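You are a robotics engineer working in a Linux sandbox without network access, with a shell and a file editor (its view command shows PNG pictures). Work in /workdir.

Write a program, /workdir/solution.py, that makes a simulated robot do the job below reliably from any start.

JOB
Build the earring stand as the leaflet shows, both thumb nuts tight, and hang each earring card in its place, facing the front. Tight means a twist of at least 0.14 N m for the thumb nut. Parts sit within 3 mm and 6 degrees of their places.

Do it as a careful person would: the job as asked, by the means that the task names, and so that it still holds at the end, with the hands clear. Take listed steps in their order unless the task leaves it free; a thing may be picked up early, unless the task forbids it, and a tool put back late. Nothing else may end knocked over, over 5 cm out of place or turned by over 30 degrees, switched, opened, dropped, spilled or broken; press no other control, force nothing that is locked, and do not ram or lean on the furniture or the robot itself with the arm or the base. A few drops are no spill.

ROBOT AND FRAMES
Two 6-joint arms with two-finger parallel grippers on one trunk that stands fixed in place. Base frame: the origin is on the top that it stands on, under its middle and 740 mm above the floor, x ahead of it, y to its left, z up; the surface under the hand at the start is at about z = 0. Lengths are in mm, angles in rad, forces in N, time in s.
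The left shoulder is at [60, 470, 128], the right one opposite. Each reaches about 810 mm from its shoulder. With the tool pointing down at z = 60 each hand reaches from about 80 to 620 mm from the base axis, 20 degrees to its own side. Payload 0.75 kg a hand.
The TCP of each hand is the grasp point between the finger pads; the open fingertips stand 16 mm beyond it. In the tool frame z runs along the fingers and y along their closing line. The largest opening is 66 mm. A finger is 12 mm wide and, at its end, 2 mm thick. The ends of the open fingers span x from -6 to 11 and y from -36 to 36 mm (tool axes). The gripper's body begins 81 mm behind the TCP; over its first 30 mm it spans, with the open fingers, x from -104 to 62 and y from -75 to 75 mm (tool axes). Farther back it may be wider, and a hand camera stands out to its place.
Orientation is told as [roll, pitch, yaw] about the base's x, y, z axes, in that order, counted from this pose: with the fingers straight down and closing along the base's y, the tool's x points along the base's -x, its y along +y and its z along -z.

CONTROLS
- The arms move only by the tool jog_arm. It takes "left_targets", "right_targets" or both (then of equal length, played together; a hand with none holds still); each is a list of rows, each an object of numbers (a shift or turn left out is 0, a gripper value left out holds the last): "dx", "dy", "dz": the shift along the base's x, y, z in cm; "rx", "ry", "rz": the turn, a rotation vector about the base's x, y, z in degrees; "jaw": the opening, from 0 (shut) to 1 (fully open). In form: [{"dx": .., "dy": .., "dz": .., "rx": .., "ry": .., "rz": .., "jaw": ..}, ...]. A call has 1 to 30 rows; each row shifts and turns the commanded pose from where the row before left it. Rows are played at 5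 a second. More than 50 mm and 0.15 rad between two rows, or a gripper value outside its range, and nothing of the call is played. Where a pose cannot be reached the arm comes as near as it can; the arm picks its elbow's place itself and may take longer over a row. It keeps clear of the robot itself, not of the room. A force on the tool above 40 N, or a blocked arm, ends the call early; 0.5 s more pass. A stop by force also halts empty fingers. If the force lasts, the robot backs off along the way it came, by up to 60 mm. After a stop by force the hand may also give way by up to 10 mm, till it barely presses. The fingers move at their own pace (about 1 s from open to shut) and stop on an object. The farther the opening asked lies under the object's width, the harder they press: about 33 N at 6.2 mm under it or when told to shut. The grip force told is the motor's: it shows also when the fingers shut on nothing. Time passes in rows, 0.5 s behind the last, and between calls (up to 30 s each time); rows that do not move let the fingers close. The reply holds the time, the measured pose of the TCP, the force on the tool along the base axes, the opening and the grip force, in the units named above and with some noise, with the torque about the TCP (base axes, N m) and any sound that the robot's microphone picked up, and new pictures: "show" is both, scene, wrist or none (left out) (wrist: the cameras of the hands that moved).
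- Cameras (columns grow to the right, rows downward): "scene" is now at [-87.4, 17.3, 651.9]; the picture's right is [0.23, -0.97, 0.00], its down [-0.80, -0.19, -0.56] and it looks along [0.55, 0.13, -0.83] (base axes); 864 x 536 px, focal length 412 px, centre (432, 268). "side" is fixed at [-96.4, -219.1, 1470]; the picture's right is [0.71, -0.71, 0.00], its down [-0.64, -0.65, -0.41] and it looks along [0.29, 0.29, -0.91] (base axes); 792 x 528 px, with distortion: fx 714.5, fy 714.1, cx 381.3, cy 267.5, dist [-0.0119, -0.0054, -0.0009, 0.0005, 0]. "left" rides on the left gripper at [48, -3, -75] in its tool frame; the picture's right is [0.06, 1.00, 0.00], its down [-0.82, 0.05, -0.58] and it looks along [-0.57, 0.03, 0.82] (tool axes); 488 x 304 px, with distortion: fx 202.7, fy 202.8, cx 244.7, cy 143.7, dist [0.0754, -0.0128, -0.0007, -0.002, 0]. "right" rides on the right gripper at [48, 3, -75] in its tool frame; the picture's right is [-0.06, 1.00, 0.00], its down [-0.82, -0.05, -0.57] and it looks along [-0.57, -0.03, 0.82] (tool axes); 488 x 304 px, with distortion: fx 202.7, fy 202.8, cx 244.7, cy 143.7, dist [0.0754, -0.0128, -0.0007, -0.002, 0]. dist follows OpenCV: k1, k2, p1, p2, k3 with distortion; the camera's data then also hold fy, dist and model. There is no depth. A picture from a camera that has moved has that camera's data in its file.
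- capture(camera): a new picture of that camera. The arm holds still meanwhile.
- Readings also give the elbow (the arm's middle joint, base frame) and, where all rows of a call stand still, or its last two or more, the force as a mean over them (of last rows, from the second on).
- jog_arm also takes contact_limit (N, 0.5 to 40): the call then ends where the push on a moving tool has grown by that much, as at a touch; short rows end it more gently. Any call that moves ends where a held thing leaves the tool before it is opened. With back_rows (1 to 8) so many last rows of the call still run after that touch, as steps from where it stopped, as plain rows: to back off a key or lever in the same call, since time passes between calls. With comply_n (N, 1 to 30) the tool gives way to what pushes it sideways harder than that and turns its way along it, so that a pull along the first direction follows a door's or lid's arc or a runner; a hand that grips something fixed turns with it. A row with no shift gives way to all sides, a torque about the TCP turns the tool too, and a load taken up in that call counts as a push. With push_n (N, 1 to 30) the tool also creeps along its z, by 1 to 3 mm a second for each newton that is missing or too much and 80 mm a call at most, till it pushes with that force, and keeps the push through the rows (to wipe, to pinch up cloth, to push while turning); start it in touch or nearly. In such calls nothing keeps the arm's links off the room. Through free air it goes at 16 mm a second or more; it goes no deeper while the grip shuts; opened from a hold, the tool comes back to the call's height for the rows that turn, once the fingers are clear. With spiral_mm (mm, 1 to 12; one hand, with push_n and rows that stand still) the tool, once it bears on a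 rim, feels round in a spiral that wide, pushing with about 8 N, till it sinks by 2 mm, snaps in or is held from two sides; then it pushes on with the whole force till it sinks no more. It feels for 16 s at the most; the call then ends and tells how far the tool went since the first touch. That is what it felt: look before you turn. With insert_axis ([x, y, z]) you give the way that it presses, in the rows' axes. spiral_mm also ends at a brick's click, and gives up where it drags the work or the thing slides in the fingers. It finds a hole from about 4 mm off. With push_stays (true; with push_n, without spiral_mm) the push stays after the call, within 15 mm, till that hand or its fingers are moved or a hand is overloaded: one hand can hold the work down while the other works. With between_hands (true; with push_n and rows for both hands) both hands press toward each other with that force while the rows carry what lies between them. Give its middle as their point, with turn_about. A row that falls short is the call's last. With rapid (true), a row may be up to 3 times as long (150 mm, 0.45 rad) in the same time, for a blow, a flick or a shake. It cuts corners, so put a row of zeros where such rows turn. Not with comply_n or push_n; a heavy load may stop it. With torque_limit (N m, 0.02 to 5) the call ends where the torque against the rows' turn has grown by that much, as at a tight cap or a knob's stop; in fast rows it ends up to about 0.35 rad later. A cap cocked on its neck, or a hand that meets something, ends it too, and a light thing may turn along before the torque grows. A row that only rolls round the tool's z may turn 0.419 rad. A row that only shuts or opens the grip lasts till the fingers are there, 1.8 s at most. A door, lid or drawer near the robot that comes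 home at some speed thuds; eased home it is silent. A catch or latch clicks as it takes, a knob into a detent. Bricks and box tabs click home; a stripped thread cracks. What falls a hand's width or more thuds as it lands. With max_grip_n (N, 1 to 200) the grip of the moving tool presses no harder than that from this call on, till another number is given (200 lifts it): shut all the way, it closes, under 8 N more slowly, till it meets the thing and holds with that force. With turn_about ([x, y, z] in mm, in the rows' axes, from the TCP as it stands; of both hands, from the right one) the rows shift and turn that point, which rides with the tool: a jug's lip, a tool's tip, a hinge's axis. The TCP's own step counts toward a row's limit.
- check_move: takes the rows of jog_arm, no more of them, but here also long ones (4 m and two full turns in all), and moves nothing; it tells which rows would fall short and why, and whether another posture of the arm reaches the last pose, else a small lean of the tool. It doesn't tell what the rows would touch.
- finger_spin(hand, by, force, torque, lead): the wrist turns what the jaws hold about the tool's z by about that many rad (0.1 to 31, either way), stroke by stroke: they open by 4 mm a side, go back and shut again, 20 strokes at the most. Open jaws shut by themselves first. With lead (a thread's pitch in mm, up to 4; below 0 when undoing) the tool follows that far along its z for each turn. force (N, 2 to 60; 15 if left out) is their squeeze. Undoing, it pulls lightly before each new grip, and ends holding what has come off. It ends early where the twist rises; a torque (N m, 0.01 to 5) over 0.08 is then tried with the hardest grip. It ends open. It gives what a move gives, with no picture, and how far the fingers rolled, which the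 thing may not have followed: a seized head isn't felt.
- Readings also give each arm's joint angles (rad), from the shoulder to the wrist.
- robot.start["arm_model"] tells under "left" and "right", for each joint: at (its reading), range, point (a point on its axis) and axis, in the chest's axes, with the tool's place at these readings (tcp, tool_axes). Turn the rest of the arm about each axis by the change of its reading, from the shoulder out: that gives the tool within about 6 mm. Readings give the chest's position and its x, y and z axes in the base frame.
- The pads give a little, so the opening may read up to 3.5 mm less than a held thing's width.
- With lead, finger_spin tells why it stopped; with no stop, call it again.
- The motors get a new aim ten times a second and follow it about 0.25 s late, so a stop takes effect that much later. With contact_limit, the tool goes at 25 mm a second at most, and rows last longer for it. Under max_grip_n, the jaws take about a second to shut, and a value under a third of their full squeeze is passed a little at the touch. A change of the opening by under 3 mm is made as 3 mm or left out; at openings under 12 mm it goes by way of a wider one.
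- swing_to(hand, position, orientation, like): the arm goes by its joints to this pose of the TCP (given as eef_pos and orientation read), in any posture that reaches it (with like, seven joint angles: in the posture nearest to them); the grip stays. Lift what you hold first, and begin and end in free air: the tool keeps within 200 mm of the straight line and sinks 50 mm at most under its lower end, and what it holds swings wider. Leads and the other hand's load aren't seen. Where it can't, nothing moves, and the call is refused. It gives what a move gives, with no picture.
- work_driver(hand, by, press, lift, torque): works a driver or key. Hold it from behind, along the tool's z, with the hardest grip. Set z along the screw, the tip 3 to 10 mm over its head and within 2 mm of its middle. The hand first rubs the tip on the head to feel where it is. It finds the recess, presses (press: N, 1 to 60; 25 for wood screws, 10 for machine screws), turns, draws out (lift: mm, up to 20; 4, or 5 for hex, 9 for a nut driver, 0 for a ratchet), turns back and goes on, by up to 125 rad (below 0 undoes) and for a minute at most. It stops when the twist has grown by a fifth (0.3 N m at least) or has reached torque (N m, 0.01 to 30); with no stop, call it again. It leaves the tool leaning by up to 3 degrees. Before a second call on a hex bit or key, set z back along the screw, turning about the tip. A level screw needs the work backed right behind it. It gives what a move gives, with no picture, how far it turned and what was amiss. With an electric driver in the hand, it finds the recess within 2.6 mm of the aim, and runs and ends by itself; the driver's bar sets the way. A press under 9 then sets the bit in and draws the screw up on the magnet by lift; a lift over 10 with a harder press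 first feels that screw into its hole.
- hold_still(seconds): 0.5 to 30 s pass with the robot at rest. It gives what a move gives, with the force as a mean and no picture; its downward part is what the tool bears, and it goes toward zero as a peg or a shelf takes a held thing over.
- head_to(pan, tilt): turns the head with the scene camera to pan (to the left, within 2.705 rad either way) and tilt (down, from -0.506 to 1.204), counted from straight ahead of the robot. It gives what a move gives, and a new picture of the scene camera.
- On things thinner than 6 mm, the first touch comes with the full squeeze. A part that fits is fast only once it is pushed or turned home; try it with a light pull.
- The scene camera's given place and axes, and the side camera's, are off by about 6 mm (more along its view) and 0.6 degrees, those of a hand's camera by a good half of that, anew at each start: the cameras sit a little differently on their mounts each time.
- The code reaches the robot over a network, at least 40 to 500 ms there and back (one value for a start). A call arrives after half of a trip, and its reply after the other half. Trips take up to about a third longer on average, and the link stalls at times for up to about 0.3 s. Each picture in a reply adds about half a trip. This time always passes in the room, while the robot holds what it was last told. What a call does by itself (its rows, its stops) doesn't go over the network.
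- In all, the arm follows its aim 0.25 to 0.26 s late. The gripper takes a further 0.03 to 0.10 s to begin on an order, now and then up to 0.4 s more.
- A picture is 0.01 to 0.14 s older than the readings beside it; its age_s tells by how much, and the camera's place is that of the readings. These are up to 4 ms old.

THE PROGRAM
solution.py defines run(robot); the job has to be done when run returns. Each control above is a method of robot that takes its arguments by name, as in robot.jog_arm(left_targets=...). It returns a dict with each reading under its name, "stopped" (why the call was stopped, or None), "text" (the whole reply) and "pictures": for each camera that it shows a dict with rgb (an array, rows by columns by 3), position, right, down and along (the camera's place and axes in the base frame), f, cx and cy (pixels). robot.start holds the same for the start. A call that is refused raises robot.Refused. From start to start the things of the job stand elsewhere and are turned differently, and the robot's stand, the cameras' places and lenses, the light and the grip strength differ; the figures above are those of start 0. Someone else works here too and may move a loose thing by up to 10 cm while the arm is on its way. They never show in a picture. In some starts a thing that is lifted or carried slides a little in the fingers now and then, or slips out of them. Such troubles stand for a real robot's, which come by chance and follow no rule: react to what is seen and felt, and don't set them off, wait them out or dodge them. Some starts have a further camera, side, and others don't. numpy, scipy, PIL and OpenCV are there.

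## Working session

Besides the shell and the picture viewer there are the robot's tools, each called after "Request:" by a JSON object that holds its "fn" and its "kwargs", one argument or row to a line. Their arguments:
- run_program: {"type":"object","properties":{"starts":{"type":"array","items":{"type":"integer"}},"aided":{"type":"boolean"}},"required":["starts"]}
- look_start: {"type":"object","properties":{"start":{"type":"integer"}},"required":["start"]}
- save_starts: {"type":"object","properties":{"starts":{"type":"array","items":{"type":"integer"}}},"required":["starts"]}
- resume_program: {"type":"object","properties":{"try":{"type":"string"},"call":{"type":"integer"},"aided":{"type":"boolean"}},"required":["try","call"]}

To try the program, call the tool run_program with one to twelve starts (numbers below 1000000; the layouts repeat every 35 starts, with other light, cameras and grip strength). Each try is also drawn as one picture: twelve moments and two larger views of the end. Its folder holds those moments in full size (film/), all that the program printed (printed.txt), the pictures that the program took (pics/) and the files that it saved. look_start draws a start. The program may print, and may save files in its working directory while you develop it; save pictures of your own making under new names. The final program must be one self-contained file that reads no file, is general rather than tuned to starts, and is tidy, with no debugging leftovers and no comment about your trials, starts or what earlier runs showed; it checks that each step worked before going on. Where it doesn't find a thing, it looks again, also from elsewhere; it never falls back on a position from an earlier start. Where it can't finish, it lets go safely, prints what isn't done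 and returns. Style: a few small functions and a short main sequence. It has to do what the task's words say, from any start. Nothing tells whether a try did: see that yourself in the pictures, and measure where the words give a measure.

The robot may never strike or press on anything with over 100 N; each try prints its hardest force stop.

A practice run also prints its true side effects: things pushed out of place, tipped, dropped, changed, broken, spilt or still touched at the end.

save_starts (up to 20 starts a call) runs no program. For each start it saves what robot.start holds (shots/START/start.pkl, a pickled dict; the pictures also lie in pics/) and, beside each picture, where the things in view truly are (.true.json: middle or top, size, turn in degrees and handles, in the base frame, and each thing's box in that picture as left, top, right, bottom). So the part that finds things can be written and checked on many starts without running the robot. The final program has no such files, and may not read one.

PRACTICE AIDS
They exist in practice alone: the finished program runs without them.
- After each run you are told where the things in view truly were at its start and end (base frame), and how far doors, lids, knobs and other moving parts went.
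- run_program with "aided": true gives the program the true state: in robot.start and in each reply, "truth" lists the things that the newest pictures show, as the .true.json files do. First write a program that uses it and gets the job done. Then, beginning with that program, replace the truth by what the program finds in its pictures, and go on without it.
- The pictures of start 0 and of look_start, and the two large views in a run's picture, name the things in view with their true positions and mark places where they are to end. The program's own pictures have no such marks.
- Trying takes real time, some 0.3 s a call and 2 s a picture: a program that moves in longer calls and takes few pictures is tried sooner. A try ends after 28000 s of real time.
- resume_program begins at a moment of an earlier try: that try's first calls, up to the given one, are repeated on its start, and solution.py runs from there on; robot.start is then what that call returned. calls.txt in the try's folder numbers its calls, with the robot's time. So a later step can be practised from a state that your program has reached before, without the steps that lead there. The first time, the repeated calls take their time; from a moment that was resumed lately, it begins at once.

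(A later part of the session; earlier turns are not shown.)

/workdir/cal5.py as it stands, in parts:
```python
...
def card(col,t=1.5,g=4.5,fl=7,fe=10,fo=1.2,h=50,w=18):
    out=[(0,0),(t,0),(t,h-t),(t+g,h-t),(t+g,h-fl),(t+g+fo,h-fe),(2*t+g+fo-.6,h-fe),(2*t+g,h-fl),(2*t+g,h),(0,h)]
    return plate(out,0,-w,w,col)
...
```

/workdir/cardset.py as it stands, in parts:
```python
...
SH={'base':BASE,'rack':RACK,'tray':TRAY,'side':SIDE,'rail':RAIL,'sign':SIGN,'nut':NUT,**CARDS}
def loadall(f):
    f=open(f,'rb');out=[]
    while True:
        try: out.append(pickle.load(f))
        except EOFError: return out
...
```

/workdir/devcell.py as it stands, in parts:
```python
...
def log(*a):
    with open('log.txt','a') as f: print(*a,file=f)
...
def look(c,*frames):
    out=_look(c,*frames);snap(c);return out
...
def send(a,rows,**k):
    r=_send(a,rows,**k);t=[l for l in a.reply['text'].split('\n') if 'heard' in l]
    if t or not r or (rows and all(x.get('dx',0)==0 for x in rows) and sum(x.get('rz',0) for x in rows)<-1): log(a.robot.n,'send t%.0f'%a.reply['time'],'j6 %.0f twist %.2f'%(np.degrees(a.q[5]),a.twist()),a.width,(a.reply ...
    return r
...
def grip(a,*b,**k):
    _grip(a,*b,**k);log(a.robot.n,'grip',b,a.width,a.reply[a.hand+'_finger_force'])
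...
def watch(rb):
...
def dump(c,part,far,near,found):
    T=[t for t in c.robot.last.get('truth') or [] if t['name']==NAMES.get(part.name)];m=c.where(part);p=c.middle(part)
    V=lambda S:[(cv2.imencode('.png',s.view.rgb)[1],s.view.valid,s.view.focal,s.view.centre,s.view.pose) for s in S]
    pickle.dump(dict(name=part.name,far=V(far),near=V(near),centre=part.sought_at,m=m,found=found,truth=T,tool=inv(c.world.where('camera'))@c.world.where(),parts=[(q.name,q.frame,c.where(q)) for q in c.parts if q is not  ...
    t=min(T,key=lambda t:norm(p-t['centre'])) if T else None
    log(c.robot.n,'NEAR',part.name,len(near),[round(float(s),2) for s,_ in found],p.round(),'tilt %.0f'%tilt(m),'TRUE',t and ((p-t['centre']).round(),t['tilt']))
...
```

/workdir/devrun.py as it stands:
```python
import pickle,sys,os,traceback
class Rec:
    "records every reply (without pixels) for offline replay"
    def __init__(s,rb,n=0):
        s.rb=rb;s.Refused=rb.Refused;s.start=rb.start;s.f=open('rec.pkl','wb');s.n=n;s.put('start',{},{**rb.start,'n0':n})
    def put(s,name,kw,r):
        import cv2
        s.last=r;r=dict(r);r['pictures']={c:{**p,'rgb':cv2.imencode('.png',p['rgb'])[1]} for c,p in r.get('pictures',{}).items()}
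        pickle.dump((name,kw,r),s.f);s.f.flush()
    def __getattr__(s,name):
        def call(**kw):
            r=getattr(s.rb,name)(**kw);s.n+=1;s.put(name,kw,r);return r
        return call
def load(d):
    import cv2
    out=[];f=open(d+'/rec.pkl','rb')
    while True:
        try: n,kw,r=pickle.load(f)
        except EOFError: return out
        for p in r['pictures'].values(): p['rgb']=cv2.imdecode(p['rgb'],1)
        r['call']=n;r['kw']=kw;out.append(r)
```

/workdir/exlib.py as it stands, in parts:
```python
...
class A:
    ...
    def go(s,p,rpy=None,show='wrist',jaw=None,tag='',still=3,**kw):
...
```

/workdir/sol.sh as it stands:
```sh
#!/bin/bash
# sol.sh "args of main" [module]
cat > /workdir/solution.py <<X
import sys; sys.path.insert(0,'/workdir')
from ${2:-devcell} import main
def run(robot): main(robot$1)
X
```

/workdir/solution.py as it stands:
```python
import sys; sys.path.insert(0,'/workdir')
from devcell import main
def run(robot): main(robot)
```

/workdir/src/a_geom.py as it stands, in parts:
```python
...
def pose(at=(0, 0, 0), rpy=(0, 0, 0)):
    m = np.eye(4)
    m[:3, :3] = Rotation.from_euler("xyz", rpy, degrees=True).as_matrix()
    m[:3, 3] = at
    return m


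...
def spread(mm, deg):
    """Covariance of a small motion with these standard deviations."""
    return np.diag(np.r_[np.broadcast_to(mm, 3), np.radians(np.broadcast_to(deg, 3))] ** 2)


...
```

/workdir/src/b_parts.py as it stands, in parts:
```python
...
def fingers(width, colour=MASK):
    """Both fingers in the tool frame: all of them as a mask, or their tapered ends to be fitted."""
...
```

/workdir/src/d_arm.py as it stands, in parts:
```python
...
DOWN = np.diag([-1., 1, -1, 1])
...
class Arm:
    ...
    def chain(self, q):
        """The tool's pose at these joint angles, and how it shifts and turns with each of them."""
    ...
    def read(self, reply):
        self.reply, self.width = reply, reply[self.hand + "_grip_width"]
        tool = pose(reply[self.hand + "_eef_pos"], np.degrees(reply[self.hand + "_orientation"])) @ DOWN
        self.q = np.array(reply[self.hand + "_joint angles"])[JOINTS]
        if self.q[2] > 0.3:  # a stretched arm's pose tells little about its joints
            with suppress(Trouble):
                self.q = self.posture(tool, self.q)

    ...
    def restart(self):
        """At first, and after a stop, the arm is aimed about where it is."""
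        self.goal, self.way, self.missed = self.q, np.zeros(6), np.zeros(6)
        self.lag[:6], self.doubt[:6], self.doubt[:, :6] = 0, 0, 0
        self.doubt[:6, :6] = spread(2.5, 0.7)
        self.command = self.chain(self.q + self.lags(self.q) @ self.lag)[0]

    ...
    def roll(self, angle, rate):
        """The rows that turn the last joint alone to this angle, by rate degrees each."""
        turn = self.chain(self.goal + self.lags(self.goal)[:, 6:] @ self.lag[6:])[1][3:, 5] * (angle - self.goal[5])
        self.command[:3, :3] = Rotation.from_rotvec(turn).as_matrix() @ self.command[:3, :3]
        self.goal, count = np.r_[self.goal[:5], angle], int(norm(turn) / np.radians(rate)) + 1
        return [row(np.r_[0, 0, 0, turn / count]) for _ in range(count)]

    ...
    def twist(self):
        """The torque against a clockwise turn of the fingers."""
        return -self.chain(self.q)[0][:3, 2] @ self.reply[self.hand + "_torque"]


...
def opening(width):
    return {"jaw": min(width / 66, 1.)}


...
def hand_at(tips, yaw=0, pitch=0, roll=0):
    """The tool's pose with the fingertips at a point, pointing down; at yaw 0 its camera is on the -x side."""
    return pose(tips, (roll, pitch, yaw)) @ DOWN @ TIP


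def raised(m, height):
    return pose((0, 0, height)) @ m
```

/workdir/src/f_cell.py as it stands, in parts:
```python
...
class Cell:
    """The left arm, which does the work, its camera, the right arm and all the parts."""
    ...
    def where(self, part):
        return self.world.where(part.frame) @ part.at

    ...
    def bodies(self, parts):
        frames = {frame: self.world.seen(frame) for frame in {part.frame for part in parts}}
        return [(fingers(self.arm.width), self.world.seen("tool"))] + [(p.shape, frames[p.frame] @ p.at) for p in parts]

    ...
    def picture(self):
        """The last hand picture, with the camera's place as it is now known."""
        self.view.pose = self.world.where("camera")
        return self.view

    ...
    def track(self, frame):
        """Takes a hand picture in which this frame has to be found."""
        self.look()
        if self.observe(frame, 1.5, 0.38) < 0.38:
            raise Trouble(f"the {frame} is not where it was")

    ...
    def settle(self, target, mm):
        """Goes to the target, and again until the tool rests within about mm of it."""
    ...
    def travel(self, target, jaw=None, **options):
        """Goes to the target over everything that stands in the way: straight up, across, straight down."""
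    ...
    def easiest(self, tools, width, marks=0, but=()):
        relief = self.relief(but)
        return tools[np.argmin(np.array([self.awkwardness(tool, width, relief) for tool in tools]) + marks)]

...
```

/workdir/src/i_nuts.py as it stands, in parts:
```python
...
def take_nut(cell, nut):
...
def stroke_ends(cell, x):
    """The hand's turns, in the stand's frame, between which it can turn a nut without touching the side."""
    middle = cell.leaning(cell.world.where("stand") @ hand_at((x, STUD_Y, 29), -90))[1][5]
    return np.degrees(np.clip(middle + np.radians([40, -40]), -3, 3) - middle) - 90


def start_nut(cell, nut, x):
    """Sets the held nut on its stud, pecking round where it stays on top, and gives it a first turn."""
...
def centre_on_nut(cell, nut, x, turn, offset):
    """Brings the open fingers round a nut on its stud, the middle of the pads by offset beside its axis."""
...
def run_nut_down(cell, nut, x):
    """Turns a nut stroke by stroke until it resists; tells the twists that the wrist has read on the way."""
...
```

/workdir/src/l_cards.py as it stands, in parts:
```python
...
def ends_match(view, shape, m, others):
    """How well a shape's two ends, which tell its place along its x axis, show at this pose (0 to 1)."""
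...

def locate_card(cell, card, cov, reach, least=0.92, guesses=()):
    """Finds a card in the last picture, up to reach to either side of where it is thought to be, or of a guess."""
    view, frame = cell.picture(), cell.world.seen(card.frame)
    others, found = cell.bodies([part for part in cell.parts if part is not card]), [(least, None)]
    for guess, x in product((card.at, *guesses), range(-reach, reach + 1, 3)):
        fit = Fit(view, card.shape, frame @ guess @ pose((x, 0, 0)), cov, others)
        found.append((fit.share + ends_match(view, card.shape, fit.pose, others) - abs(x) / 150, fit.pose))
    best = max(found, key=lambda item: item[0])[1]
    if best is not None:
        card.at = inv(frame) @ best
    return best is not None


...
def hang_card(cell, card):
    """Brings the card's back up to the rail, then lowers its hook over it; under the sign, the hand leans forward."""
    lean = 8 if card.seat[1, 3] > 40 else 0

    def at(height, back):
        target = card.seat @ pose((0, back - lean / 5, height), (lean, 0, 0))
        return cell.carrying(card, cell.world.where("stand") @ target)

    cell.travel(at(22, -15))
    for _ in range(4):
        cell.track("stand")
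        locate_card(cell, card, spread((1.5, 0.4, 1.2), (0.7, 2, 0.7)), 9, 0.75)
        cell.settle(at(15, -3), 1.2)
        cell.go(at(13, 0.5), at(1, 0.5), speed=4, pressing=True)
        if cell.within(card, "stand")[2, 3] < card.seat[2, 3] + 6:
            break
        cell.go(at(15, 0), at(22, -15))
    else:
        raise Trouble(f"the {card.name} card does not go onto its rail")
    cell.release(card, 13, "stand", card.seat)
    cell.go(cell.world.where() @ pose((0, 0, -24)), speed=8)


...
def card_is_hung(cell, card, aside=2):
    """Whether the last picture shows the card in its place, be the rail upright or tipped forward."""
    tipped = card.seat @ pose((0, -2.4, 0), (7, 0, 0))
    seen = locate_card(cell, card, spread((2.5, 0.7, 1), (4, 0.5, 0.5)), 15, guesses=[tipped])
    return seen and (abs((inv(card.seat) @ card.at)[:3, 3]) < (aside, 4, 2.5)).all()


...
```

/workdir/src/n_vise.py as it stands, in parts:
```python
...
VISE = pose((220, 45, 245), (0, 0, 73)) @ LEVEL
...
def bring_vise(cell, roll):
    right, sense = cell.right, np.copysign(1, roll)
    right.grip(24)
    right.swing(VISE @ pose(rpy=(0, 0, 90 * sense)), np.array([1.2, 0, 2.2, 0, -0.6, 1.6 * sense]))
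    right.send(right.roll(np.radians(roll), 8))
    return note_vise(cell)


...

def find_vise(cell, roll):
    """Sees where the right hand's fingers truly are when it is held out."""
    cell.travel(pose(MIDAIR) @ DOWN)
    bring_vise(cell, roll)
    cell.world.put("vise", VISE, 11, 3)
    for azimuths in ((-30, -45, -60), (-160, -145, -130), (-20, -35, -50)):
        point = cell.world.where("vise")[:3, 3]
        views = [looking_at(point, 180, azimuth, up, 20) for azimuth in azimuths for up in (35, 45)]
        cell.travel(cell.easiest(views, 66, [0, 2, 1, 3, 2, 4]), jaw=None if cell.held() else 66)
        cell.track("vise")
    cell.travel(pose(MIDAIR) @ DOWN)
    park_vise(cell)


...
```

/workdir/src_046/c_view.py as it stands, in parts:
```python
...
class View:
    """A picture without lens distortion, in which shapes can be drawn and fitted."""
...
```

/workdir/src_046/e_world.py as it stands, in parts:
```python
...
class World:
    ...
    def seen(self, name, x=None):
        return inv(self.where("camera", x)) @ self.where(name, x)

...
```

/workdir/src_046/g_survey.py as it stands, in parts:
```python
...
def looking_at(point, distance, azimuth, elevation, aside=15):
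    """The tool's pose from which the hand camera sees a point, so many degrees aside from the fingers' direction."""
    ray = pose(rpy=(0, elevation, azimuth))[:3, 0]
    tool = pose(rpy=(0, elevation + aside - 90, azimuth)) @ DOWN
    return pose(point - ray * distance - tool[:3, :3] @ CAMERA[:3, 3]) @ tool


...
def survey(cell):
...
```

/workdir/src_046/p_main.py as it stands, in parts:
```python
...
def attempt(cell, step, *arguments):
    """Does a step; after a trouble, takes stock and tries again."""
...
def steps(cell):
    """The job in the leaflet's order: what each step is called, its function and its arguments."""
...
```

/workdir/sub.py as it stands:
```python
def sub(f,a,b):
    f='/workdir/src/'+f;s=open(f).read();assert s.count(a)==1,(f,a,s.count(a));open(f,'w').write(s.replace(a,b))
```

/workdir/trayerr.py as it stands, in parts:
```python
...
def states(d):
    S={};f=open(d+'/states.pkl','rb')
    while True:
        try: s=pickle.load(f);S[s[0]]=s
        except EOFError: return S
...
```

```bash
cd /workdir && export OMP_NUM_THREADS=1 OPENBLAS_NUM_THREADS=1 && cat > t93.py <<'E'
from cardset import *
R=pickle.load(open('t89.pkl','rb'))
for d in (70,100,150):
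    A=np.array([a for k,a in R if k[0]=='tool']);S=A[...,3]-abs(A[...,1])/d;e=A[np.arange(len(A)),S.argmax(1),2];print('   tool',d,np.sort(S.max(1))[[0,3,10,30]].round(2),e.std().round(2),np.sort(abs(e))[-6:].round(1))
for run,ns in (('048_start90',(530,578,625,672)),('045_start4',(601,)),('045_start7',(735,994)),('038_start16',(123,279)),('038_start22',(176,257)),('038_start23',(106,)),('039_start38',(836,))):
    d='runs/'+run;S={s[0]:s for s in loadall(d+'/states.pkl')[::-1]};Q=loadall(d+'/rec.pkl');n0=Q[0][2]['n0']
    for n in ns:
        _,cam,tool,w,parts=S[n];p=Q[n-n0][2]['pictures']['left'];v=View({**p,'rgb':cv2.imdecode(p['rgb'],1)});v.pose=cam;C=inv(cam)
        oth=[(fingers(w),C@tool)]+[(SH[k],C@m) for k,_,m in parts if k in SH];m=[m for k,_,m in parts if k=='vise'][0];sh=fingers(24.4,RUBBER)+WRIST;t=time.time()
        F=[(Fit(v,sh,C@pose(s)@m,spread(8,3),oth),s) for s in product((-18,0,18),repeat=3)];F.sort(key=lambda f:-f[0].share)
        print(run,n,'%.1fs'%(time.time()-t),sum(f.share>F[0][0].share-.12 for f,_ in F),[(round(f.share,2),((cam@f.pose)[:3,3]-m[:3,3]).round().astype(int).tolist()) for f,_ in F[:3]])
E
python3 t93.py
```

```text
   tool 70 [0.27 0.33 0.38 0.49] 1.0 [2.4 2.4 2.7 2.8 3.4 3.4]
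   tool 100 [0.28 0.34 0.38 0.49] 1.01 [2.4 2.4 2.7 2.8 3.4 3.4]
   tool 150 [0.28 0.34 0.38 0.49] 1.11 [2.4 2.7 2.8 3.4 3.4 8.9]
048_start90 530 1.1s 1 [(np.float64(0.94), [-29, 13, 1]), (np.float64(0.59), [-16, -1, -21]), (np.float64(0.57), [-19, 0, -18])]
048_start90 578 1.2s 1 [(np.float64(0.78), [-18, 10, -11]), (np.float64(0.59), [-22, 1, -13]), (np.float64(0.57), [-14, -12, -3])]
048_start90 625 1.2s 3 [(np.float64(0.93), [-28, 14, 1]), (np.float64(0.89), [-26, 13, -1]), (np.float64(0.83), [-7, 10, -21])]
048_start90 672 1.2s 1 [(np.float64(0.95), [-28, 14, 1]), (np.float64(0.76), [-16, 11, -12]), (np.float64(0.61), [-10, -31, -8])]
045_start4 601 1.3s 11 [(np.float64(0.98), [18, -3, -2]), (np.float64(0.98), [19, -4, -3]), (np.float64(0.98), [16, -3, -1])]
045_start7 735 1.2s 11 [(np.float64(0.94), [3, -3, -1]), (np.float64(0.94), [5, -4, -3]), (np.float64(0.94), [4, -3, -2])]
045_start7 994 1.3s 10 [(np.float64(0.95), [9, -4, -6]), (np.float64(0.94), [17, -7, -14]), (np.float64(0.91), [21, -8, -18])]
038_start16 123 1.3s 6 [(np.float64(0.95), [25, -5, -5]), (np.float64(0.93), [18, -3, 1]), (np.float64(0.92), [24, -5, -4])]
038_start16 279 1.2s 9 [(np.float64(0.92), [22, -6, -4]), (np.float64(0.91), [20, -6, -2]), (np.float64(0.91), [19, -5, -2])]
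038_start22 176 1.3s 6 [(np.float64(0.95), [-22, 2, 6]), (np.float64(0.93), [-20, 2, 4]), (np.float64(0.93), [-21, 2, 5])]
038_start22 257 1.2s 7 [(np.float64(0.88), [-11, -2, -2]), (np.float64(0.88), [-26, 4, 12]), (np.float64(0.87), [-11, -2, -2])]
038_start23 106 1.2s 13 [(np.float64(0.89), [-11, 8, -3]), (np.float64(0.88), [-12, 9, -3]), (np.float64(0.88), [-6, 7, -8])]
039_start38 836 1.3s 17 [(np.float64(0.93), [-1, 8, -3]), (np.float64(0.93), [-2, 8, -3]), (np.float64(0.93), [-1, 8, -3])]
```

```bash
cd /workdir && export OMP_NUM_THREADS=1 OPENBLAS_NUM_THREADS=1 && sed -i 's/F=\[(Fit(v,sh,C@pose(s)@m,spread(8,3),oth),s) for s in product((-18,0,18),repeat=3)\]/F=[(Fit(v,sh,C@VISE@pose(s)@inv(VISE)@m,spread(6,3),oth),s) for s in product((-12,0,12),range(-40,41,8),(-8,8))]/; s/round(f.share,2)/round(float(f.share),2)/' t93.py && python3 t93.py | tail -13
```

```text
048_start90 530 2.4s 3 [(0.95, [-30, 13, 2]), (0.91, [-27, 12, -2]), (0.9, [-26, 12, -2])]
048_start90 578 2.5s 4 [(0.95, [-29, 13, 2]), (0.95, [-28, 13, 1]), (0.92, [-26, 12, -1])]
048_start90 625 2.5s 3 [(0.96, [-29, 14, 2]), (0.92, [-26, 13, -1]), (0.91, [-25, 13, -2])]
048_start90 672 2.5s 2 [(0.96, [-28, 14, 2]), (0.9, [-25, 13, -2]), (0.77, [-17, 11, -11])]
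045_start4 601 2.7s 31 [(0.98, [17, -3, -1]), (0.98, [17, -3, -1]), (0.98, [17, -3, -1])]
045_start7 735 2.7s 29 [(0.96, [6, -4, -4]), (0.95, [4, -4, -2]), (0.94, [2, -3, -1])]
045_start7 994 2.7s 20 [(0.95, [15, -6, -12]), (0.95, [6, -3, -3]), (0.93, [5, -2, -2])]
038_start16 123 2.7s 24 [(0.94, [22, -4, -2]), (0.94, [24, -5, -4]), (0.94, [24, -5, -4])]
038_start16 279 2.6s 30 [(0.92, [19, -5, -1]), (0.92, [19, -5, -1]), (0.92, [19, -5, -1])]
038_start22 176 2.9s 22 [(0.96, [-22, 2, 5]), (0.95, [-21, 2, 5]), (0.95, [-20, 1, 4])]
038_start22 257 2.8s 14 [(0.88, [-26, 4, 12]), (0.87, [-6, -4, -7]), (0.87, [-27, 5, 13])]
038_start23 106 2.9s 27 [(0.88, [-10, 8, -4]), (0.88, [-9, 8, -5]), (0.88, [-11, 8, -3])]
039_start38 836 2.8s 25 [(0.94, [1, 7, -5]), (0.93, [-1, 8, -3]), (0.93, [1, 7, -5])]
```

```bash
cd /workdir && export OMP_NUM_THREADS=1 OPENBLAS_NUM_THREADS=1 && python3 - <<'E'
from sub import sub
sub('l_cards.py','''def locate_card(cell, card, cov, reach, least=0.92, guesses=()):
    """Finds a card in the last picture, up to reach to either side of where it is thought to be, or of a guess."""
    view, frame = cell.picture(), cell.world.seen(card.frame)
    others, found = cell.bodies([part for part in cell.parts if part is not card]), [(least, None)]
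    for guess, x in product((card.at, *guesses), range(-reach, reach + 1, 3)):
        fit = Fit(view, card.shape, frame @ guess @ pose((x, 0, 0)), cov, others)
        found.append((fit.share + ends_match(view, card.shape, fit.pose, others) - abs(x) / 150, fit.pose))
''','''def locate_card(cell, card, cov, reach, guesses=()):
    """Finds a card in the last picture, up to reach to either side of where it is thought to be, or of a guess.
    Its ends count extra, unless it is held: then too little of them shows."""
    view, frame, held = cell.picture(), cell.world.seen(card.frame), card.frame == "tool"
    others, found = cell.bodies([part for part in cell.parts if part is not card]), [(0.33 if held else 0.92, None)]
    for guess, x in product((card.at, *guesses), range(-reach, reach + 1, 3)):
        fit = Fit(view, card.shape, frame @ guess @ pose((x, 0, 0)), cov, others)
        aside = abs((inv(frame @ guess) @ fit.pose)[0, 3])
        extra = -aside / 80 if held else ends_match(view, card.shape, fit.pose, others) - aside / 150
        found.append((fit.share + extra, fit.pose))
''')
sub('l_cards.py',"(0.7, 2, 0.7)), 9, 0.75)","(0.7, 2, 0.7)), 9)")
sub('l_cards.py',"15, guesses=[tipped])","15, [tipped])")
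sub('n_vise.py','''def find_vise(cell, roll):
    """Sees where the right hand's fingers truly are when it is held out."""
    cell.travel(pose(MIDAIR) @ DOWN)
    bring_vise(cell, roll)
    cell.world.put("vise", VISE, 11, 3)
    for azimuths in ((-30, -45, -60), (-160, -145, -130), (-20, -35, -50)):
        point = cell.world.where("vise")[:3, 3]
        views = [looking_at(point, 180, azimuth, up, 20) for azimuth in azimuths for up in (35, 45)]
        cell.travel(cell.easiest(views, 66, [0, 2, 1, 3, 2, 4]), jaw=None if cell.held() else 66)
        cell.track("vise")
''','''def spot_vise(cell, vise):
    """Finds the right hand's fingers roughly; they may be some centimetres to the side of where they are read."""
    cell.look()
    view, others = cell.picture(), cell.bodies([part for part in cell.parts if part is not vise])
    fits = [Fit(view, vise.shape, inv(view.pose) @ VISE @ pose(shift) @ vise.at, spread(6, 3), others)
            for shift in product((-12, 0, 12), range(-40, 41, 8), (-8, 8))]
    cell.world.put("vise", view.pose @ max(fits, key=lambda fit: fit.share).pose @ inv(vise.at), 9, 3)


def find_vise(cell, roll):
    """Sees where the right hand's fingers truly are when it is held out."""
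    cell.travel(pose(MIDAIR) @ DOWN)
    vise, point = bring_vise(cell, roll), VISE[:3, 3]
    cell.world.put("vise", VISE, 0, 0)
    for k, azimuths in enumerate(((-30, -45, -60), (-160, -145, -130), (-20, -35, -50))):
        views = [looking_at(point, 180, azimuth, up, 20) for azimuth in azimuths for up in (35, 45)]
        cell.travel(cell.easiest(views, 66, [0, 2, 1, 3, 2, 4]), jaw=None if cell.held() else 66)
        if k == 0:
            spot_vise(cell, vise)
        cell.track("vise")
        point = cell.world.where("vise")[:3, 3]
''')
E
cat runs/040_start41/printed.txt; cat src/d_arm.py; grep -n "TIP\b" src/a_geom.py src/d_arm.py | head -5; grep -n -A6 "def hand_at" src/*.py
```

```text
['r3:+++--', 'r8:+-+--', 'r22:+--', 'low:+--', 'high:--', 'off+:+--', 'off-:++++-++--', 'r8:++++--']
time: 705.8|left_eef_pos: [478.4, 148.2, 43.5]|left_orientation: [0.017, -0.012, -1.065]|left_force: [-1.4, 0.4, -0.4]|left_mean force: [-0.22, 0.29, -0.14]|left_torque: [-0.03, 0.0, -0.01]|left_grip_width: 32.8|left_finger_force: 0.1|left_joint angles: [0.66, 0.682, 0.0, 1.157, -0.012, 1.285, -0.403]|left_elbow: [246.2, 326.0, 
time: 725.3|left_eef_pos: [478.7, 148.5, 44.5]|left_orientation: [0.018, -0.009, -1.128]|left_force: [2.3, -0.1, 0.4]|left_mean force: [1.06, -0.5, 0.15]|left_torque: [0.01, 0.05, -0.03]|left_grip_width: 33.0|left_finger_force: 0.1|left_joint angles: [0.66, 0.682, 0.0, 1.154, -0.012, 1.29, -0.464]|left_elbow: [246.0, 326.1, 323.
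# ---------------------------------------------------------------- the arm

DOWN = np.diag([-1., 1, -1, 1])
CAMERA = pose((48, -3, -75)) @ from_vec(np.r_[0, 0, 0, np.radians([-28.06, -26.44, 83.61])])
TIP = pose((-4, 0, -15.3))  # from between the fingertips to the TCP
JOINTS = [0, 1, 3, 4, 5, 6]
BANDS = np.radians([0.2, 0.5, 0.4, 0.1, 0.12, 0.25])  # how far each joint stops short of its aim


class Trouble(Exception):
    """A step did not work."""


class Arm:
    """Moves an arm along paths of joint angles. It learns how far the joints sag and lag, and aims ahead by that."""

    def __init__(self, robot, hand):
        self.robot, self.hand = robot, hand
        model = robot.start["arm_model"][hand]
        chest = np.array(robot.start["chest position"])
        self.zero, self.range = np.array(model["at"])[JOINTS], np.array(model["range"])[JOINTS]
        self.axes, self.points = unit(np.array(model["axis"])[JOINTS]), np.array(model["point"])[JOINTS] + chest
        self.home = pose(model["tcp"] + chest)
        self.home[:3, :3] = Rotation.from_matrix(np.array(model["tool_axes"]).T).as_matrix()
        self.shoulder = self.points[1]
        self.read(robot.start)
        self.lag = np.r_[np.zeros(6), np.radians([1, 0.5]), BANDS]
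        self.doubt = np.diag(np.r_[np.zeros(6), np.radians([0.4, 0.3]), BANDS / 3] ** 2)
        self.restart()

    def chain(self, q):
        """The tool's pose at these joint angles, and how it shifts and turns with each of them."""
        r, t, axes, points = np.eye(3), np.zeros(3), [], []
        for axis, point, angle in zip(self.axes, self.points, q - self.zero):
            axes.append(r @ axis)
            points.append(r @ point + t)
            turn = cv2.Rodrigues(axis * angle)[0]
            r, t = r @ turn, t + r @ (point - turn @ point)
        m = np.eye(4)
        m[:3, :3], m[:3, 3] = r @ self.home[:3, :3], r @ self.home[:3, 3] + t
        return m, np.c_[np.cross(axes, m[:3, 3] - np.array(points)), axes].T

    def bearing(self, point):
        return np.arctan2(*(point - self.shoulder)[1::-1])

    def posture(self, tool, q=None):
        """The joint angles for a pose: those nearest to q, or else with the elbow up."""
        if q is None:
            swing = self.bearing(tool[:3, 3])
            q = np.array([swing, 0.3, 1.3, 0, 1.5, swing - turn_about_z(tool @ DOWN)])
            q[[0, 5]] *= self.axes[0, 2]
        for _ in range(14):
            m, jacobian = self.chain(q)
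            step = np.linalg.solve(jacobian, difference(tool, m))
            q = q + step * min(1, 0.5 / max(abs(step).max(), 1e-9))
            if abs(step).max() < 2e-3:
                return np.r_[q[:5], wrap(q[5])]
        raise Trouble("a pose is out of the arm's reach")

    def read(self, reply):
        self.reply, self.width = reply, reply[self.hand + "_grip_width"]
        tool = pose(reply[self.hand + "_eef_pos"], np.degrees(reply[self.hand + "_orientation"])) @ DOWN
        self.q = np.array(reply[self.hand + "_joint angles"])[JOINTS]
        if self.q[2] > 0.3:  # a stretched arm's pose tells little about its joints
            with suppress(Trouble):
                self.q = self.posture(tool, self.q)

    def paced(self, waypoints, speed):
        """Joint angles, row by row, that lead through the waypoints, easing in and out."""
        waypoints = np.array([self.goal, *waypoints])
        places = np.array([self.chain(q)[0][:3, 3] for q in waypoints])
        lengths, turns = norm(np.diff(places, axis=0), axis=1), abs(np.diff(waypoints, axis=0)).max(1)
        times = np.r_[0, np.cumsum(np.maximum(lengths / speed, turns / 0.125) + 1e-6)]
        count = int(np.ceil(times[-1] + min(times[-1], 2)))
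        pace = np.minimum(np.minimum(np.arange(count) + 1, count - np.arange(count)), 3)
        return np.array([np.interp(np.cumsum(pace) / pace.sum() * times[-1], times, j) for j in waypoints.T]).T

    def lags(self, q):
        """What each figure of the lag adds to the joints' aim: an offset of the command, sag and friction."""
        tool, jacobian = self.chain(q)
        axes, sag = np.eye(6), np.zeros((6, 2))
        axes[3:, 3:], sag[1, 0], sag[2, 1] = tool[:3, :3], jacobian[2, 1] / 500, jacobian[2, 2] / 300
        return np.c_[np.linalg.solve(jacobian, axes), sag, np.diag(self.way)]

    def restart(self):
        """At first, and after a stop, the arm is aimed about where it is."""
        self.goal, self.way, self.missed = self.q, np.zeros(6), np.zeros(6)
        self.lag[:6], self.doubt[:6], self.doubt[:, :6] = 0, 0, 0
        self.doubt[:6, :6] = spread(2.5, 0.7)
        self.command = self.chain(self.q + self.lags(self.q) @ self.lag)[0]

    def rows(self, path, nudge=0):
        """The rows that take the arm's goal along a path."""
        rows = []
        for q in path:
            moving = abs(q - self.goal) > 8e-4
            self.goal, self.way = np.where(moving, q, self.goal), np.where(moving, np.sign(q - self.goal), self.way)
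            before, self.command = self.command, self.chain(self.goal + self.lags(self.goal) @ self.lag + nudge)[0]
            step = difference(self.command, before)
            parts = int(max(norm(step[:3]) / 49, norm(step[3:]) / 0.148)) + 1
            rows += [row(step / parts) for _ in range(parts)]
        return rows

    def roll(self, angle, rate):
        """The rows that turn the last joint alone to this angle, by rate degrees each."""
        turn = self.chain(self.goal + self.lags(self.goal)[:, 6:] @ self.lag[6:])[1][3:, 5] * (angle - self.goal[5])
        self.command[:3, :3] = Rotation.from_rotvec(turn).as_matrix() @ self.command[:3, :3]
        self.goal, count = np.r_[self.goal[:5], angle], int(norm(turn) / np.radians(rate)) + 1
        return [row(np.r_[0, 0, 0, turn / count]) for _ in range(count)]

    def relax(self):
        """The rows that leave the arm resting where it is, pulling in no direction."""
        self.goal, self.way = self.q, np.zeros(6)
        return self.rows([self.q])

    def send(self, rows, **options):
        """Plays rows; tells whether they ran to their end."""
        rows = rows + [{}]
        for k in range(0, len(rows), 30):
            self.read(self.robot.jog_arm(**{self.hand + "_targets": rows[k:k + 30]}, **options))
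            if self.reply["stopped"] or "out of reach" in self.reply["text"]:
                self.restart()
                return False
        return True

    def follow(self, path, jaw=None, pressing=False, nudge=0):
        """Plays a path. When pressing, the aim stays beyond where the tool has come to rest."""
        start, rows = self.q, self.rows(path, nudge) or [{}]
        if jaw is not None:
            rows[len(rows) // 2].update(opening(jaw))
        if not self.send(rows):
            raise Trouble("a move was cut short: " + (self.reply["stopped"] or "out of reach"))
        if not pressing:
            self.missed, h = wrap(self.goal - self.q), self.lags(self.goal)
            noise = np.where(abs(self.q - start) > 0.01, 0.0035, 0.01) + np.maximum(abs(self.missed) - 0.02, 0)
            gain = self.doubt @ h.T @ inv(h @ self.doubt @ h.T + np.diag(noise ** 2))
            self.lag, self.doubt = self.lag + gain @ (self.missed + nudge), self.doubt - gain @ h @ self.doubt
            self.doubt[:6, :6] += spread(0.15, 0.03)
            self.goal = self.q

    def swing(self, tool, like):
        """Goes by the joints to a pose, in a posture like the given one."""
        turns = Rotation.from_matrix((tool @ DOWN)[:3, :3]).as_euler("xyz")
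        self.read(self.robot.swing_to(hand=self.hand, position=tool[:3, 3].tolist(), orientation=turns.tolist(),
                                      like=np.insert(self.posture(tool, like), 2, 0).tolist()))
        self.restart()

    def grip(self, width, force=200):
        self.send([opening(width)], max_grip_n=force)

    def twist(self):
        """The torque against a clockwise turn of the fingers."""
        return -self.chain(self.q)[0][:3, 2] @ self.reply[self.hand + "_torque"]


def row(step):
    return dict(zip(("dx", "dy", "dz", "rx", "ry", "rz"), np.r_[step[:3] / 10, np.degrees(step[3:])].tolist()))


def opening(width):
    return {"jaw": min(width / 66, 1.)}


def difference(a, b):
    """The shift and the turn, along the base's axes, that take pose b to pose a."""
    return np.r_[a[:3, 3] - b[:3, 3], Rotation.from_matrix(a[:3, :3] @ b[:3, :3].T).as_rotvec()]


def turn_about_z(m):
    return np.arctan2(m[1, 0], m[0, 0])


def upright(m):
    return pose(m[:3, 3], (0, 0, np.degrees(turn_about_z(m))))


def tilt(m):
    """By how many degrees a pose's z axis leans."""
    return np.degrees(np.arccos(np.clip(m[2, 2], -1, 1)))


def wrap(angle):
    return (angle + np.pi) % (2 * np.pi) - np.pi


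def hand_at(tips, yaw=0, pitch=0, roll=0):
    """The tool's pose with the fingertips at a point, pointing down; at yaw 0 its camera is on the -x side."""
    return pose(tips, (roll, pitch, yaw)) @ DOWN @ TIP


def raised(m, height):
    return pose((0, 0, height)) @ m


src/d_arm.py:5:TIP = pose((-4, 0, -15.3))  # from between the fingertips to the TCP
src/d_arm.py:188:    return pose(tips, (roll, pitch, yaw)) @ DOWN @ TIP
src/d_arm.py:186:def hand_at(tips, yaw=0, pitch=0, roll=0):
src/d_arm.py-187-    """The tool's pose with the fingertips at a point, pointing down; at yaw 0 its camera is on the -x side."""
src/d_arm.py-188-    return pose(tips, (roll, pitch, yaw)) @ DOWN @ TIP
src/d_arm.py-189-
src/d_arm.py-190-
src/d_arm.py-191-def raised(m, height):
src/d_arm.py-192-    return pose((0, 0, height)) @ m
```

```bash
cd /workdir && export OMP_NUM_THREADS=1 OPENBLAS_NUM_THREADS=1 && python3 - <<'E'
from cardset import *
for d in glob.glob('runs/040_start41')+glob.glob('runs/01[789]_*'):
    R=loadall(d+'/rec.pkl')
    for n,kw,r in R:
        if n=='finger_spin': print(d,kw,[l for l in r['text'].split('\n') if not l.startswith(('left_','right_','chest','head','time'))],r['stopped'])
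E
cat t85.py; grep -h -A14 "grip (0,)" runs/048_start8[1-3]/log.txt | grep twist | head -0; for s in 81 82 83 84 85 86 87 88 89 90 91 92; do echo -n "$s "; grep -m1 "grip (0,)" runs/048_start$s/log.txt | awk '{printf "%s ", $NF}'; awk '/grip \(0,\)/{f=1;m=0;next} f&&/twist/{if($7>m)m=$7} f&&/grip \(32/{printf "%s ",m;f=0}' runs/048_start$s/log.txt; echo; done
```

```text
runs/040_start41 {'hand': 'left', 'by': 0.6, 'force': 60, 'torque': 0.14} ['fingers rolled: 0.0', 'strokes: 2', 'stopped: the twist at the wrist rose to the torque asked for'] the twist at the wrist rose to the torque asked for
runs/040_start41 {'hand': 'left', 'by': 0.6, 'force': 60, 'torque': 0.18} ['fingers rolled: 0.209', 'strokes: 2', 'stopped: the twist at the wrist rose to the torque asked for'] the twist at the wrist rose to the torque asked for
runs/017_start0 {'hand': 'left', 'by': 0.7, 'lead': 0.8, 'torque': 0.2} ['fingers rolled: 0.698', 'strokes: 1'] None
"grip force against the twist read while wrenching"
from cardset import *
rows=[]
for d in sorted(glob.glob('runs/039_*')+glob.glob('runs/04[256]_*')):
    R=[(a,b,{k:v for k,v in c.items() if k!='pictures'}) for a,b,c in loadall(d+'/rec.pkl')]
    free=[];strokes=[];F=[];cur=None
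    for name,kw,r in R:
        t=kw.get('left_targets') or []
        if not t or not 19.7<r['left_grip_width']<22.5:
            cur=None;continue
        turn=sum(x.get('rz',0) for x in t)
        if abs(sum(x.get('dx',0) for x in t))+abs(sum(x.get('dz',0) for x in t))>0: continue
        tool=pose(r['left_eef_pos'],np.degrees(r['left_orientation']))@DOWN;tw=-tool[:3,2]@r['left_torque']
        if 'torque_limit' in kw and not r['stopped']: free.append(tw);F.append(r['left_finger_force'])
        elif -5<turn<-1 and 'torque_limit' not in kw:
            if cur is None: cur=[];strokes.append(cur)
            cur.append(tw)
    f=np.median(free);full=[np.array(s)-f for s in strokes if len(s)>8 and max(s)-f>.08]
    rows.append((np.median(F),d[5:],f,np.std(free),[round(float(np.convolve(s,(.5,.5)).max()),2) for s in full],[round(float(np.mean(s[3:])),2) for s in full],full))
pickle.dump(rows,open('t85.pkl','wb'))
for r in sorted(rows,key=lambda r:r[0]): print('%.1f %s free %.3f sd %.3f'%r[:4],'peak',*r[4][:6],'mean',*r[5][:6])
81 28.6 0.28 0.26 0.24 0.29 
82 29.0 0.21 0.24 0.24 0.23 
83 24.3 0.20 0.23 0.23 0.20 0.20 0.23 
84 20.2 0.17 0.20 0.19 0.22 0.22 
85 26.3 0.24 0.25 0.26 0.30 
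86 33.3 0.36 0.34 0.33 0.33 
87 32.8 0.27 0.26 0.29 0.31 
88 32.9 0.31 0.29 0.28 0.30 
89 33.4 0.30 0.36 0.32 0.38 
90 33.1 0.27 0.33 0.27 0.30 
91 22.5 0.24 0.23 0.24 0.20 
92 32.9 0.40 0.33 0.34 0.33 
```

```bash
cd /workdir && cat > exp49.py <<'E'
import os
from devcell import *
def nut_exp(c):
    S=steps(c)
    for k in (0,1): attempt(c,*S[k][1:])
    nut,x=S[2][2:];take_nut(c,nut);start_nut(c,nut,x);arm=c.arm
    first,last=stroke_ends(c,x);mid=(first+last)/2+22;D=[]
    def note(tag,L): D.append((tag,np.array(L)));pickle.dump(D,open('nutexp.pkl','wb'))
    def rd():
        R=arm.chain(arm.q)[0][:3,:3]
        return [arm.twist(),arm.width,*(R.T@arm.reply['left_force']),np.degrees(arm.q[5]),*arm.chain(arm.q)[0][:3,3]]
    def stroke(tag,off,grip=True,about=False):
        st=centre_on_nut(c,nut,x,mid,off);L=[]
        if grip: arm.grip(0)
        here=c.world.where();ax=c.world.where('stand')@pose((x,STUD_Y,0))
        for a in np.arange(3,46,3):
            if about: c.go(ax@pose(rpy=(0,0,-a))@inv(ax)@here,pressing=True)
            else: arm.send(arm.roll(st-np.radians(a),4))
            L.append(rd())
        arm.grip(32);note((tag,off,about),L)
    st=centre_on_nut(c,nut,x,first,2.5)
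    for _ in range(5): arm.send([opening(32),*arm.roll(st,22),{},opening(0)]);arm.send(arm.roll(st+np.radians(last-first),12))
    stroke('empty',0,False)
    for off in (4,2,0,-2.5,4,2,0,-2.5): stroke('free',off)
    stroke('free',0,about=True)
    run_nut_down(c,nut,x);stroke('first',0);stroke('first',0)
    for off in (4,2,0,-2.5,4,2,0,-2.5,4,2,0,-2.5): stroke('tight',off)
    for _ in range(2): stroke('tight',0,about=True)
    stroke('empty',0,False)
    for jaw,push in ((15,20),(15,30),(17,30)):
        at=lambda h:c.world.where('stand')@pose((x,STUD_Y,TOP+FOOT),(0,0,mid))@hand_at((-2,0,h))
        c.go(raised(c.world.where(),18));arm.grip(jaw);c.track('stand');c.settle(at(17),1);c.go(at(13),speed=3,pressing=True);L=[];st=arm.goal[5]
        arm.send([{}]*8,push_n=push,push_stays=True)
        for a in np.arange(4,41,4): arm.send(arm.roll(st-np.radians(a),5),push_n=push,push_stays=True);L.append(rd())
        note(('top',jaw,push),L);arm.restart()
    c.go(raised(c.world.where(),25))
def main(robot):
    import traceback
    dev.print=lambda *a:log(*a);dev.d6=d6
    try:
        c=Cell(watch(Rec(robot)));survey(c);nut_exp(c)
    except Exception as e: log(traceback.format_exc());print('CRASH',repr(e))
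E
./sol.sh "" exp49; python3 -c "import exp49"
```

```text
(no output)
```

Request:
{"fn": "run_program", "kwargs": {
  "starts": [41,84,86],
  "aided": true
}}

```text
start 41: the program ran to its end; ended at 125 s after 64 calls; force stops 0; side effects: none; picture: runs/049_start41/film.png
truly, at the start (base frame, mm): earring stand base middle [371.0, 186.0, 18.0], turned 4.0 degrees; stepped side middle [301.0, 486.0, 84.0], turned -99.0 degrees; stepped side middle [294.0, 447.0, 84.0], turned -99.0 degrees; card rail middle [268.0, 335.0, 32.0], turned -9.0 degrees; card rail middle [272.0, 361.0, 32.0], turned -9.0 degrees; card rail middle [276.0, 387.0, 32.0], turned -9.0 degrees; stall sign middle [280.0, 412.0, 45.0], turned -9.0 degrees; earring card middle [431.0, -12.0, 31.0], turned -92.0 degrees; earring card middle [377.0, 46.0, 31.0], turned -92.0 degrees; earring card middle [484.0, -71.0, 31.0], turned -92.0 degrees; earring card middle [372.0, -66.0, 31.0], turned -92.0 degrees; earring card middle [433.0, 43.0, 31.0], turned -92.0 degrees; earring card middle [487.0, -15.0, 31.0], turned -92.0 degrees; earring card middle [428.0, -68.0, 31.0], turned -92.0 degrees; earring card middle [375.0, -10.0, 31.0], turned -92.0 degrees; earring card middle [489.0, 41.0, 31.0], turned -92.0 degrees
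truly, at the end (base frame, mm): earring stand base middle [371.0, 186.0, 18.0], turned 4.0 degrees; stepped side middle [286.0, 182.0, 84.0], turned 4.0 degrees; stepped side middle [456.0, 194.0, 84.0], turned 4.0 degrees; card rail middle [268.0, 336.0, 32.0], turned -9.0 degrees; card rail middle [272.0, 361.0, 32.0], turned -9.0 degrees; card rail middle [276.0, 387.0, 32.0], turned -9.0 degrees; stall sign middle [280.0, 413.0, 45.0], turned -9.0 degrees; earring card middle [431.0, -12.0, 31.0], turned -92.0 degrees; earring card middle [377.0, 46.0, 31.0], turned -92.0 degrees; earring card middle [484.0, -71.0, 31.0], turned -92.0 degrees; earring card middle [372.0, -66.0, 31.0], turned -92.0 degrees; earring card middle [433.0, 43.0, 31.0], turned -92.0 degrees; earring card middle [487.0, -15.0, 31.0], turned -92.0 degrees; earring card middle [428.0, -68.0, 31.0], turned -92.0 degrees; earring card middle [375.0, -10.0, 31.0], turned -92.0 degrees; earring card middle [489.0, 41.0, 31.0], turned -92.0 degrees
CRASH Trouble('a move was cut short: stopped in row 5 (left hand): the held thing left the tool; the commanded pose is now the measured one')

start 84: the program ran to its end; ended at 1072 s after 790 calls; force stops 22, the hardest at 53 N; side effects: es nut1 is still touched; picture: runs/049_start84/film.png
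truly, at the start (base frame, mm): earring stand base middle [269.0, 210.0, 18.0], turned -177.0 degrees; stepped side middle [413.0, 518.0, 84.0], turned -93.0 degrees; stepped side middle [411.0, 478.0, 84.0], turned -93.0 degrees; card rail middle [397.0, 364.0, 32.0], turned -3.0 degrees; card rail middle [399.0, 390.0, 32.0], turned -3.0 degrees; card rail middle [400.0, 416.0, 32.0], turned -3.0 degrees; stall sign middle [401.0, 442.0, 45.0], turned -3.0 degrees; earring card middle [421.0, -20.0, 31.0], turned -95.0 degrees; earring card middle [370.0, 40.0, 31.0], turned -95.0 degrees; earring card middle [472.0, -81.0, 31.0], turned -95.0 degrees; earring card middle [360.0, -71.0, 31.0], turned -95.0 degrees; earring card middle [425.0, 36.0, 31.0], turned -95.0 degrees; earring card middle [476.0, -25.0, 31.0], turned -95.0 degrees; earring card middle [416.0, -76.0, 31.0], turned -95.0 degrees; earring card middle [365.0, -15.0, 31.0], turned -95.0 degrees; earring card middle [481.0, 31.0, 31.0], turned -95.0 degrees
truly, at the end (base frame, mm): earring stand base middle [246.0, 213.0, 18.0], turned -174.0 degrees; stepped side middle [331.0, 221.0, 84.0], turned -174.0 degrees; stepped side middle [161.0, 201.0, 84.0], turned -173.0 degrees; card rail middle [397.0, 364.0, 32.0], turned -3.0 degrees; card rail middle [398.0, 390.0, 32.0], turned -3.0 degrees; card rail middle [400.0, 416.0, 32.0], turned -3.0 degrees; stall sign middle [401.0, 442.0, 45.0], turned -3.0 degrees; earring card middle [421.0, -20.0, 31.0], turned -95.0 degrees; earring card middle [370.0, 40.0, 31.0], turned -95.0 degrees; earring card middle [472.0, -81.0, 31.0], turned -95.0 degrees; earring card middle [360.0, -71.0, 31.0], turned -95.0 degrees; earring card middle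 [425.0, 36.0, 31.0], turned -95.0 degrees; earring card middle [476.0, -25.0, 31.0], turned -95.0 degrees; earring card middle [416.0, -76.0, 31.0], turned -95.0 degrees; earring card middle [365.0, -15.0, 31.0], turned -95.0 degrees; earring card middle [481.0, 31.0, 31.0], turned -95.0 degrees
CRASH Trouble('a move was cut short: stopped in row 1 (left hand): the force on the tool passed its limit at 43 N (the readings are from after the stop); the commanded pose is now the measured one')

start 86: the program ran to its end; ended at 972 s after 789 calls; force stops 0; side effects: es nut1 is still touched; picture: runs/049_start86/film.png
truly, at the start (base frame, mm): earring stand base middle [389.0, 194.0, 18.0], turned 17.0 degrees; stepped side middle [363.0, 514.0, 84.0], turned -92.0 degrees; stepped side middle [362.0, 474.0, 84.0], turned -92.0 degrees; card rail middle [351.0, 360.0, 32.0], turned -2.0 degrees; card rail middle [351.0, 386.0, 32.0], turned -2.0 degrees; card rail middle [352.0, 412.0, 32.0], turned -2.0 degrees; stall sign middle [353.0, 438.0, 45.0], turned -2.0 degrees; earring card middle [416.0, -39.0, 31.0], turned -96.0 degrees; earring card middle [366.0, 23.0, 31.0], turned -96.0 degrees; earring card middle [465.0, -101.0, 31.0], turned -96.0 degrees; earring card middle [354.0, -88.0, 31.0], turned -96.0 degrees; earring card middle [422.0, 17.0, 31.0], turned -96.0 degrees; earring card middle [472.0, -45.0, 31.0], turned -96.0 degrees; earring card middle [410.0, -95.0, 31.0], turned -96.0 degrees; earring card middle [360.0, -33.0, 31.0], turned -96.0 degrees; earring card middle [478.0, 11.0, 31.0], turned -96.0 degrees
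truly, at the end (base frame, mm): earring stand base middle [391.0, 184.0, 18.0], turned 6.0 degrees; stepped side middle [306.0, 177.0, 84.0], turned 6.0 degrees; stepped side middle [475.0, 195.0, 84.0], turned 6.0 degrees; card rail middle [351.0, 361.0, 32.0], turned -2.0 degrees; card rail middle [351.0, 387.0, 32.0], turned -2.0 degrees; card rail middle [352.0, 413.0, 32.0], turned -2.0 degrees; stall sign middle [353.0, 438.0, 45.0], turned -2.0 degrees; earring card middle [416.0, -39.0, 31.0], turned -96.0 degrees; earring card middle [366.0, 23.0, 31.0], turned -96.0 degrees; earring card middle [465.0, -101.0, 31.0], turned -96.0 degrees; earring card middle [354.0, -88.0, 31.0], turned -96.0 degrees; earring card middle [422.0, 17.0, 31.0], turned -96.0 degrees; earring card middle [472.0, -45.0, 31.0], turned -96.0 degrees; earring card middle [410.0, -95.0, 31.0], turned -96.0 degrees; earring card middle [360.0, -33.0, 31.0], turned -96.0 degrees; earring card middle [478.0, 11.0, 31.0], turned -96.0 degrees
```

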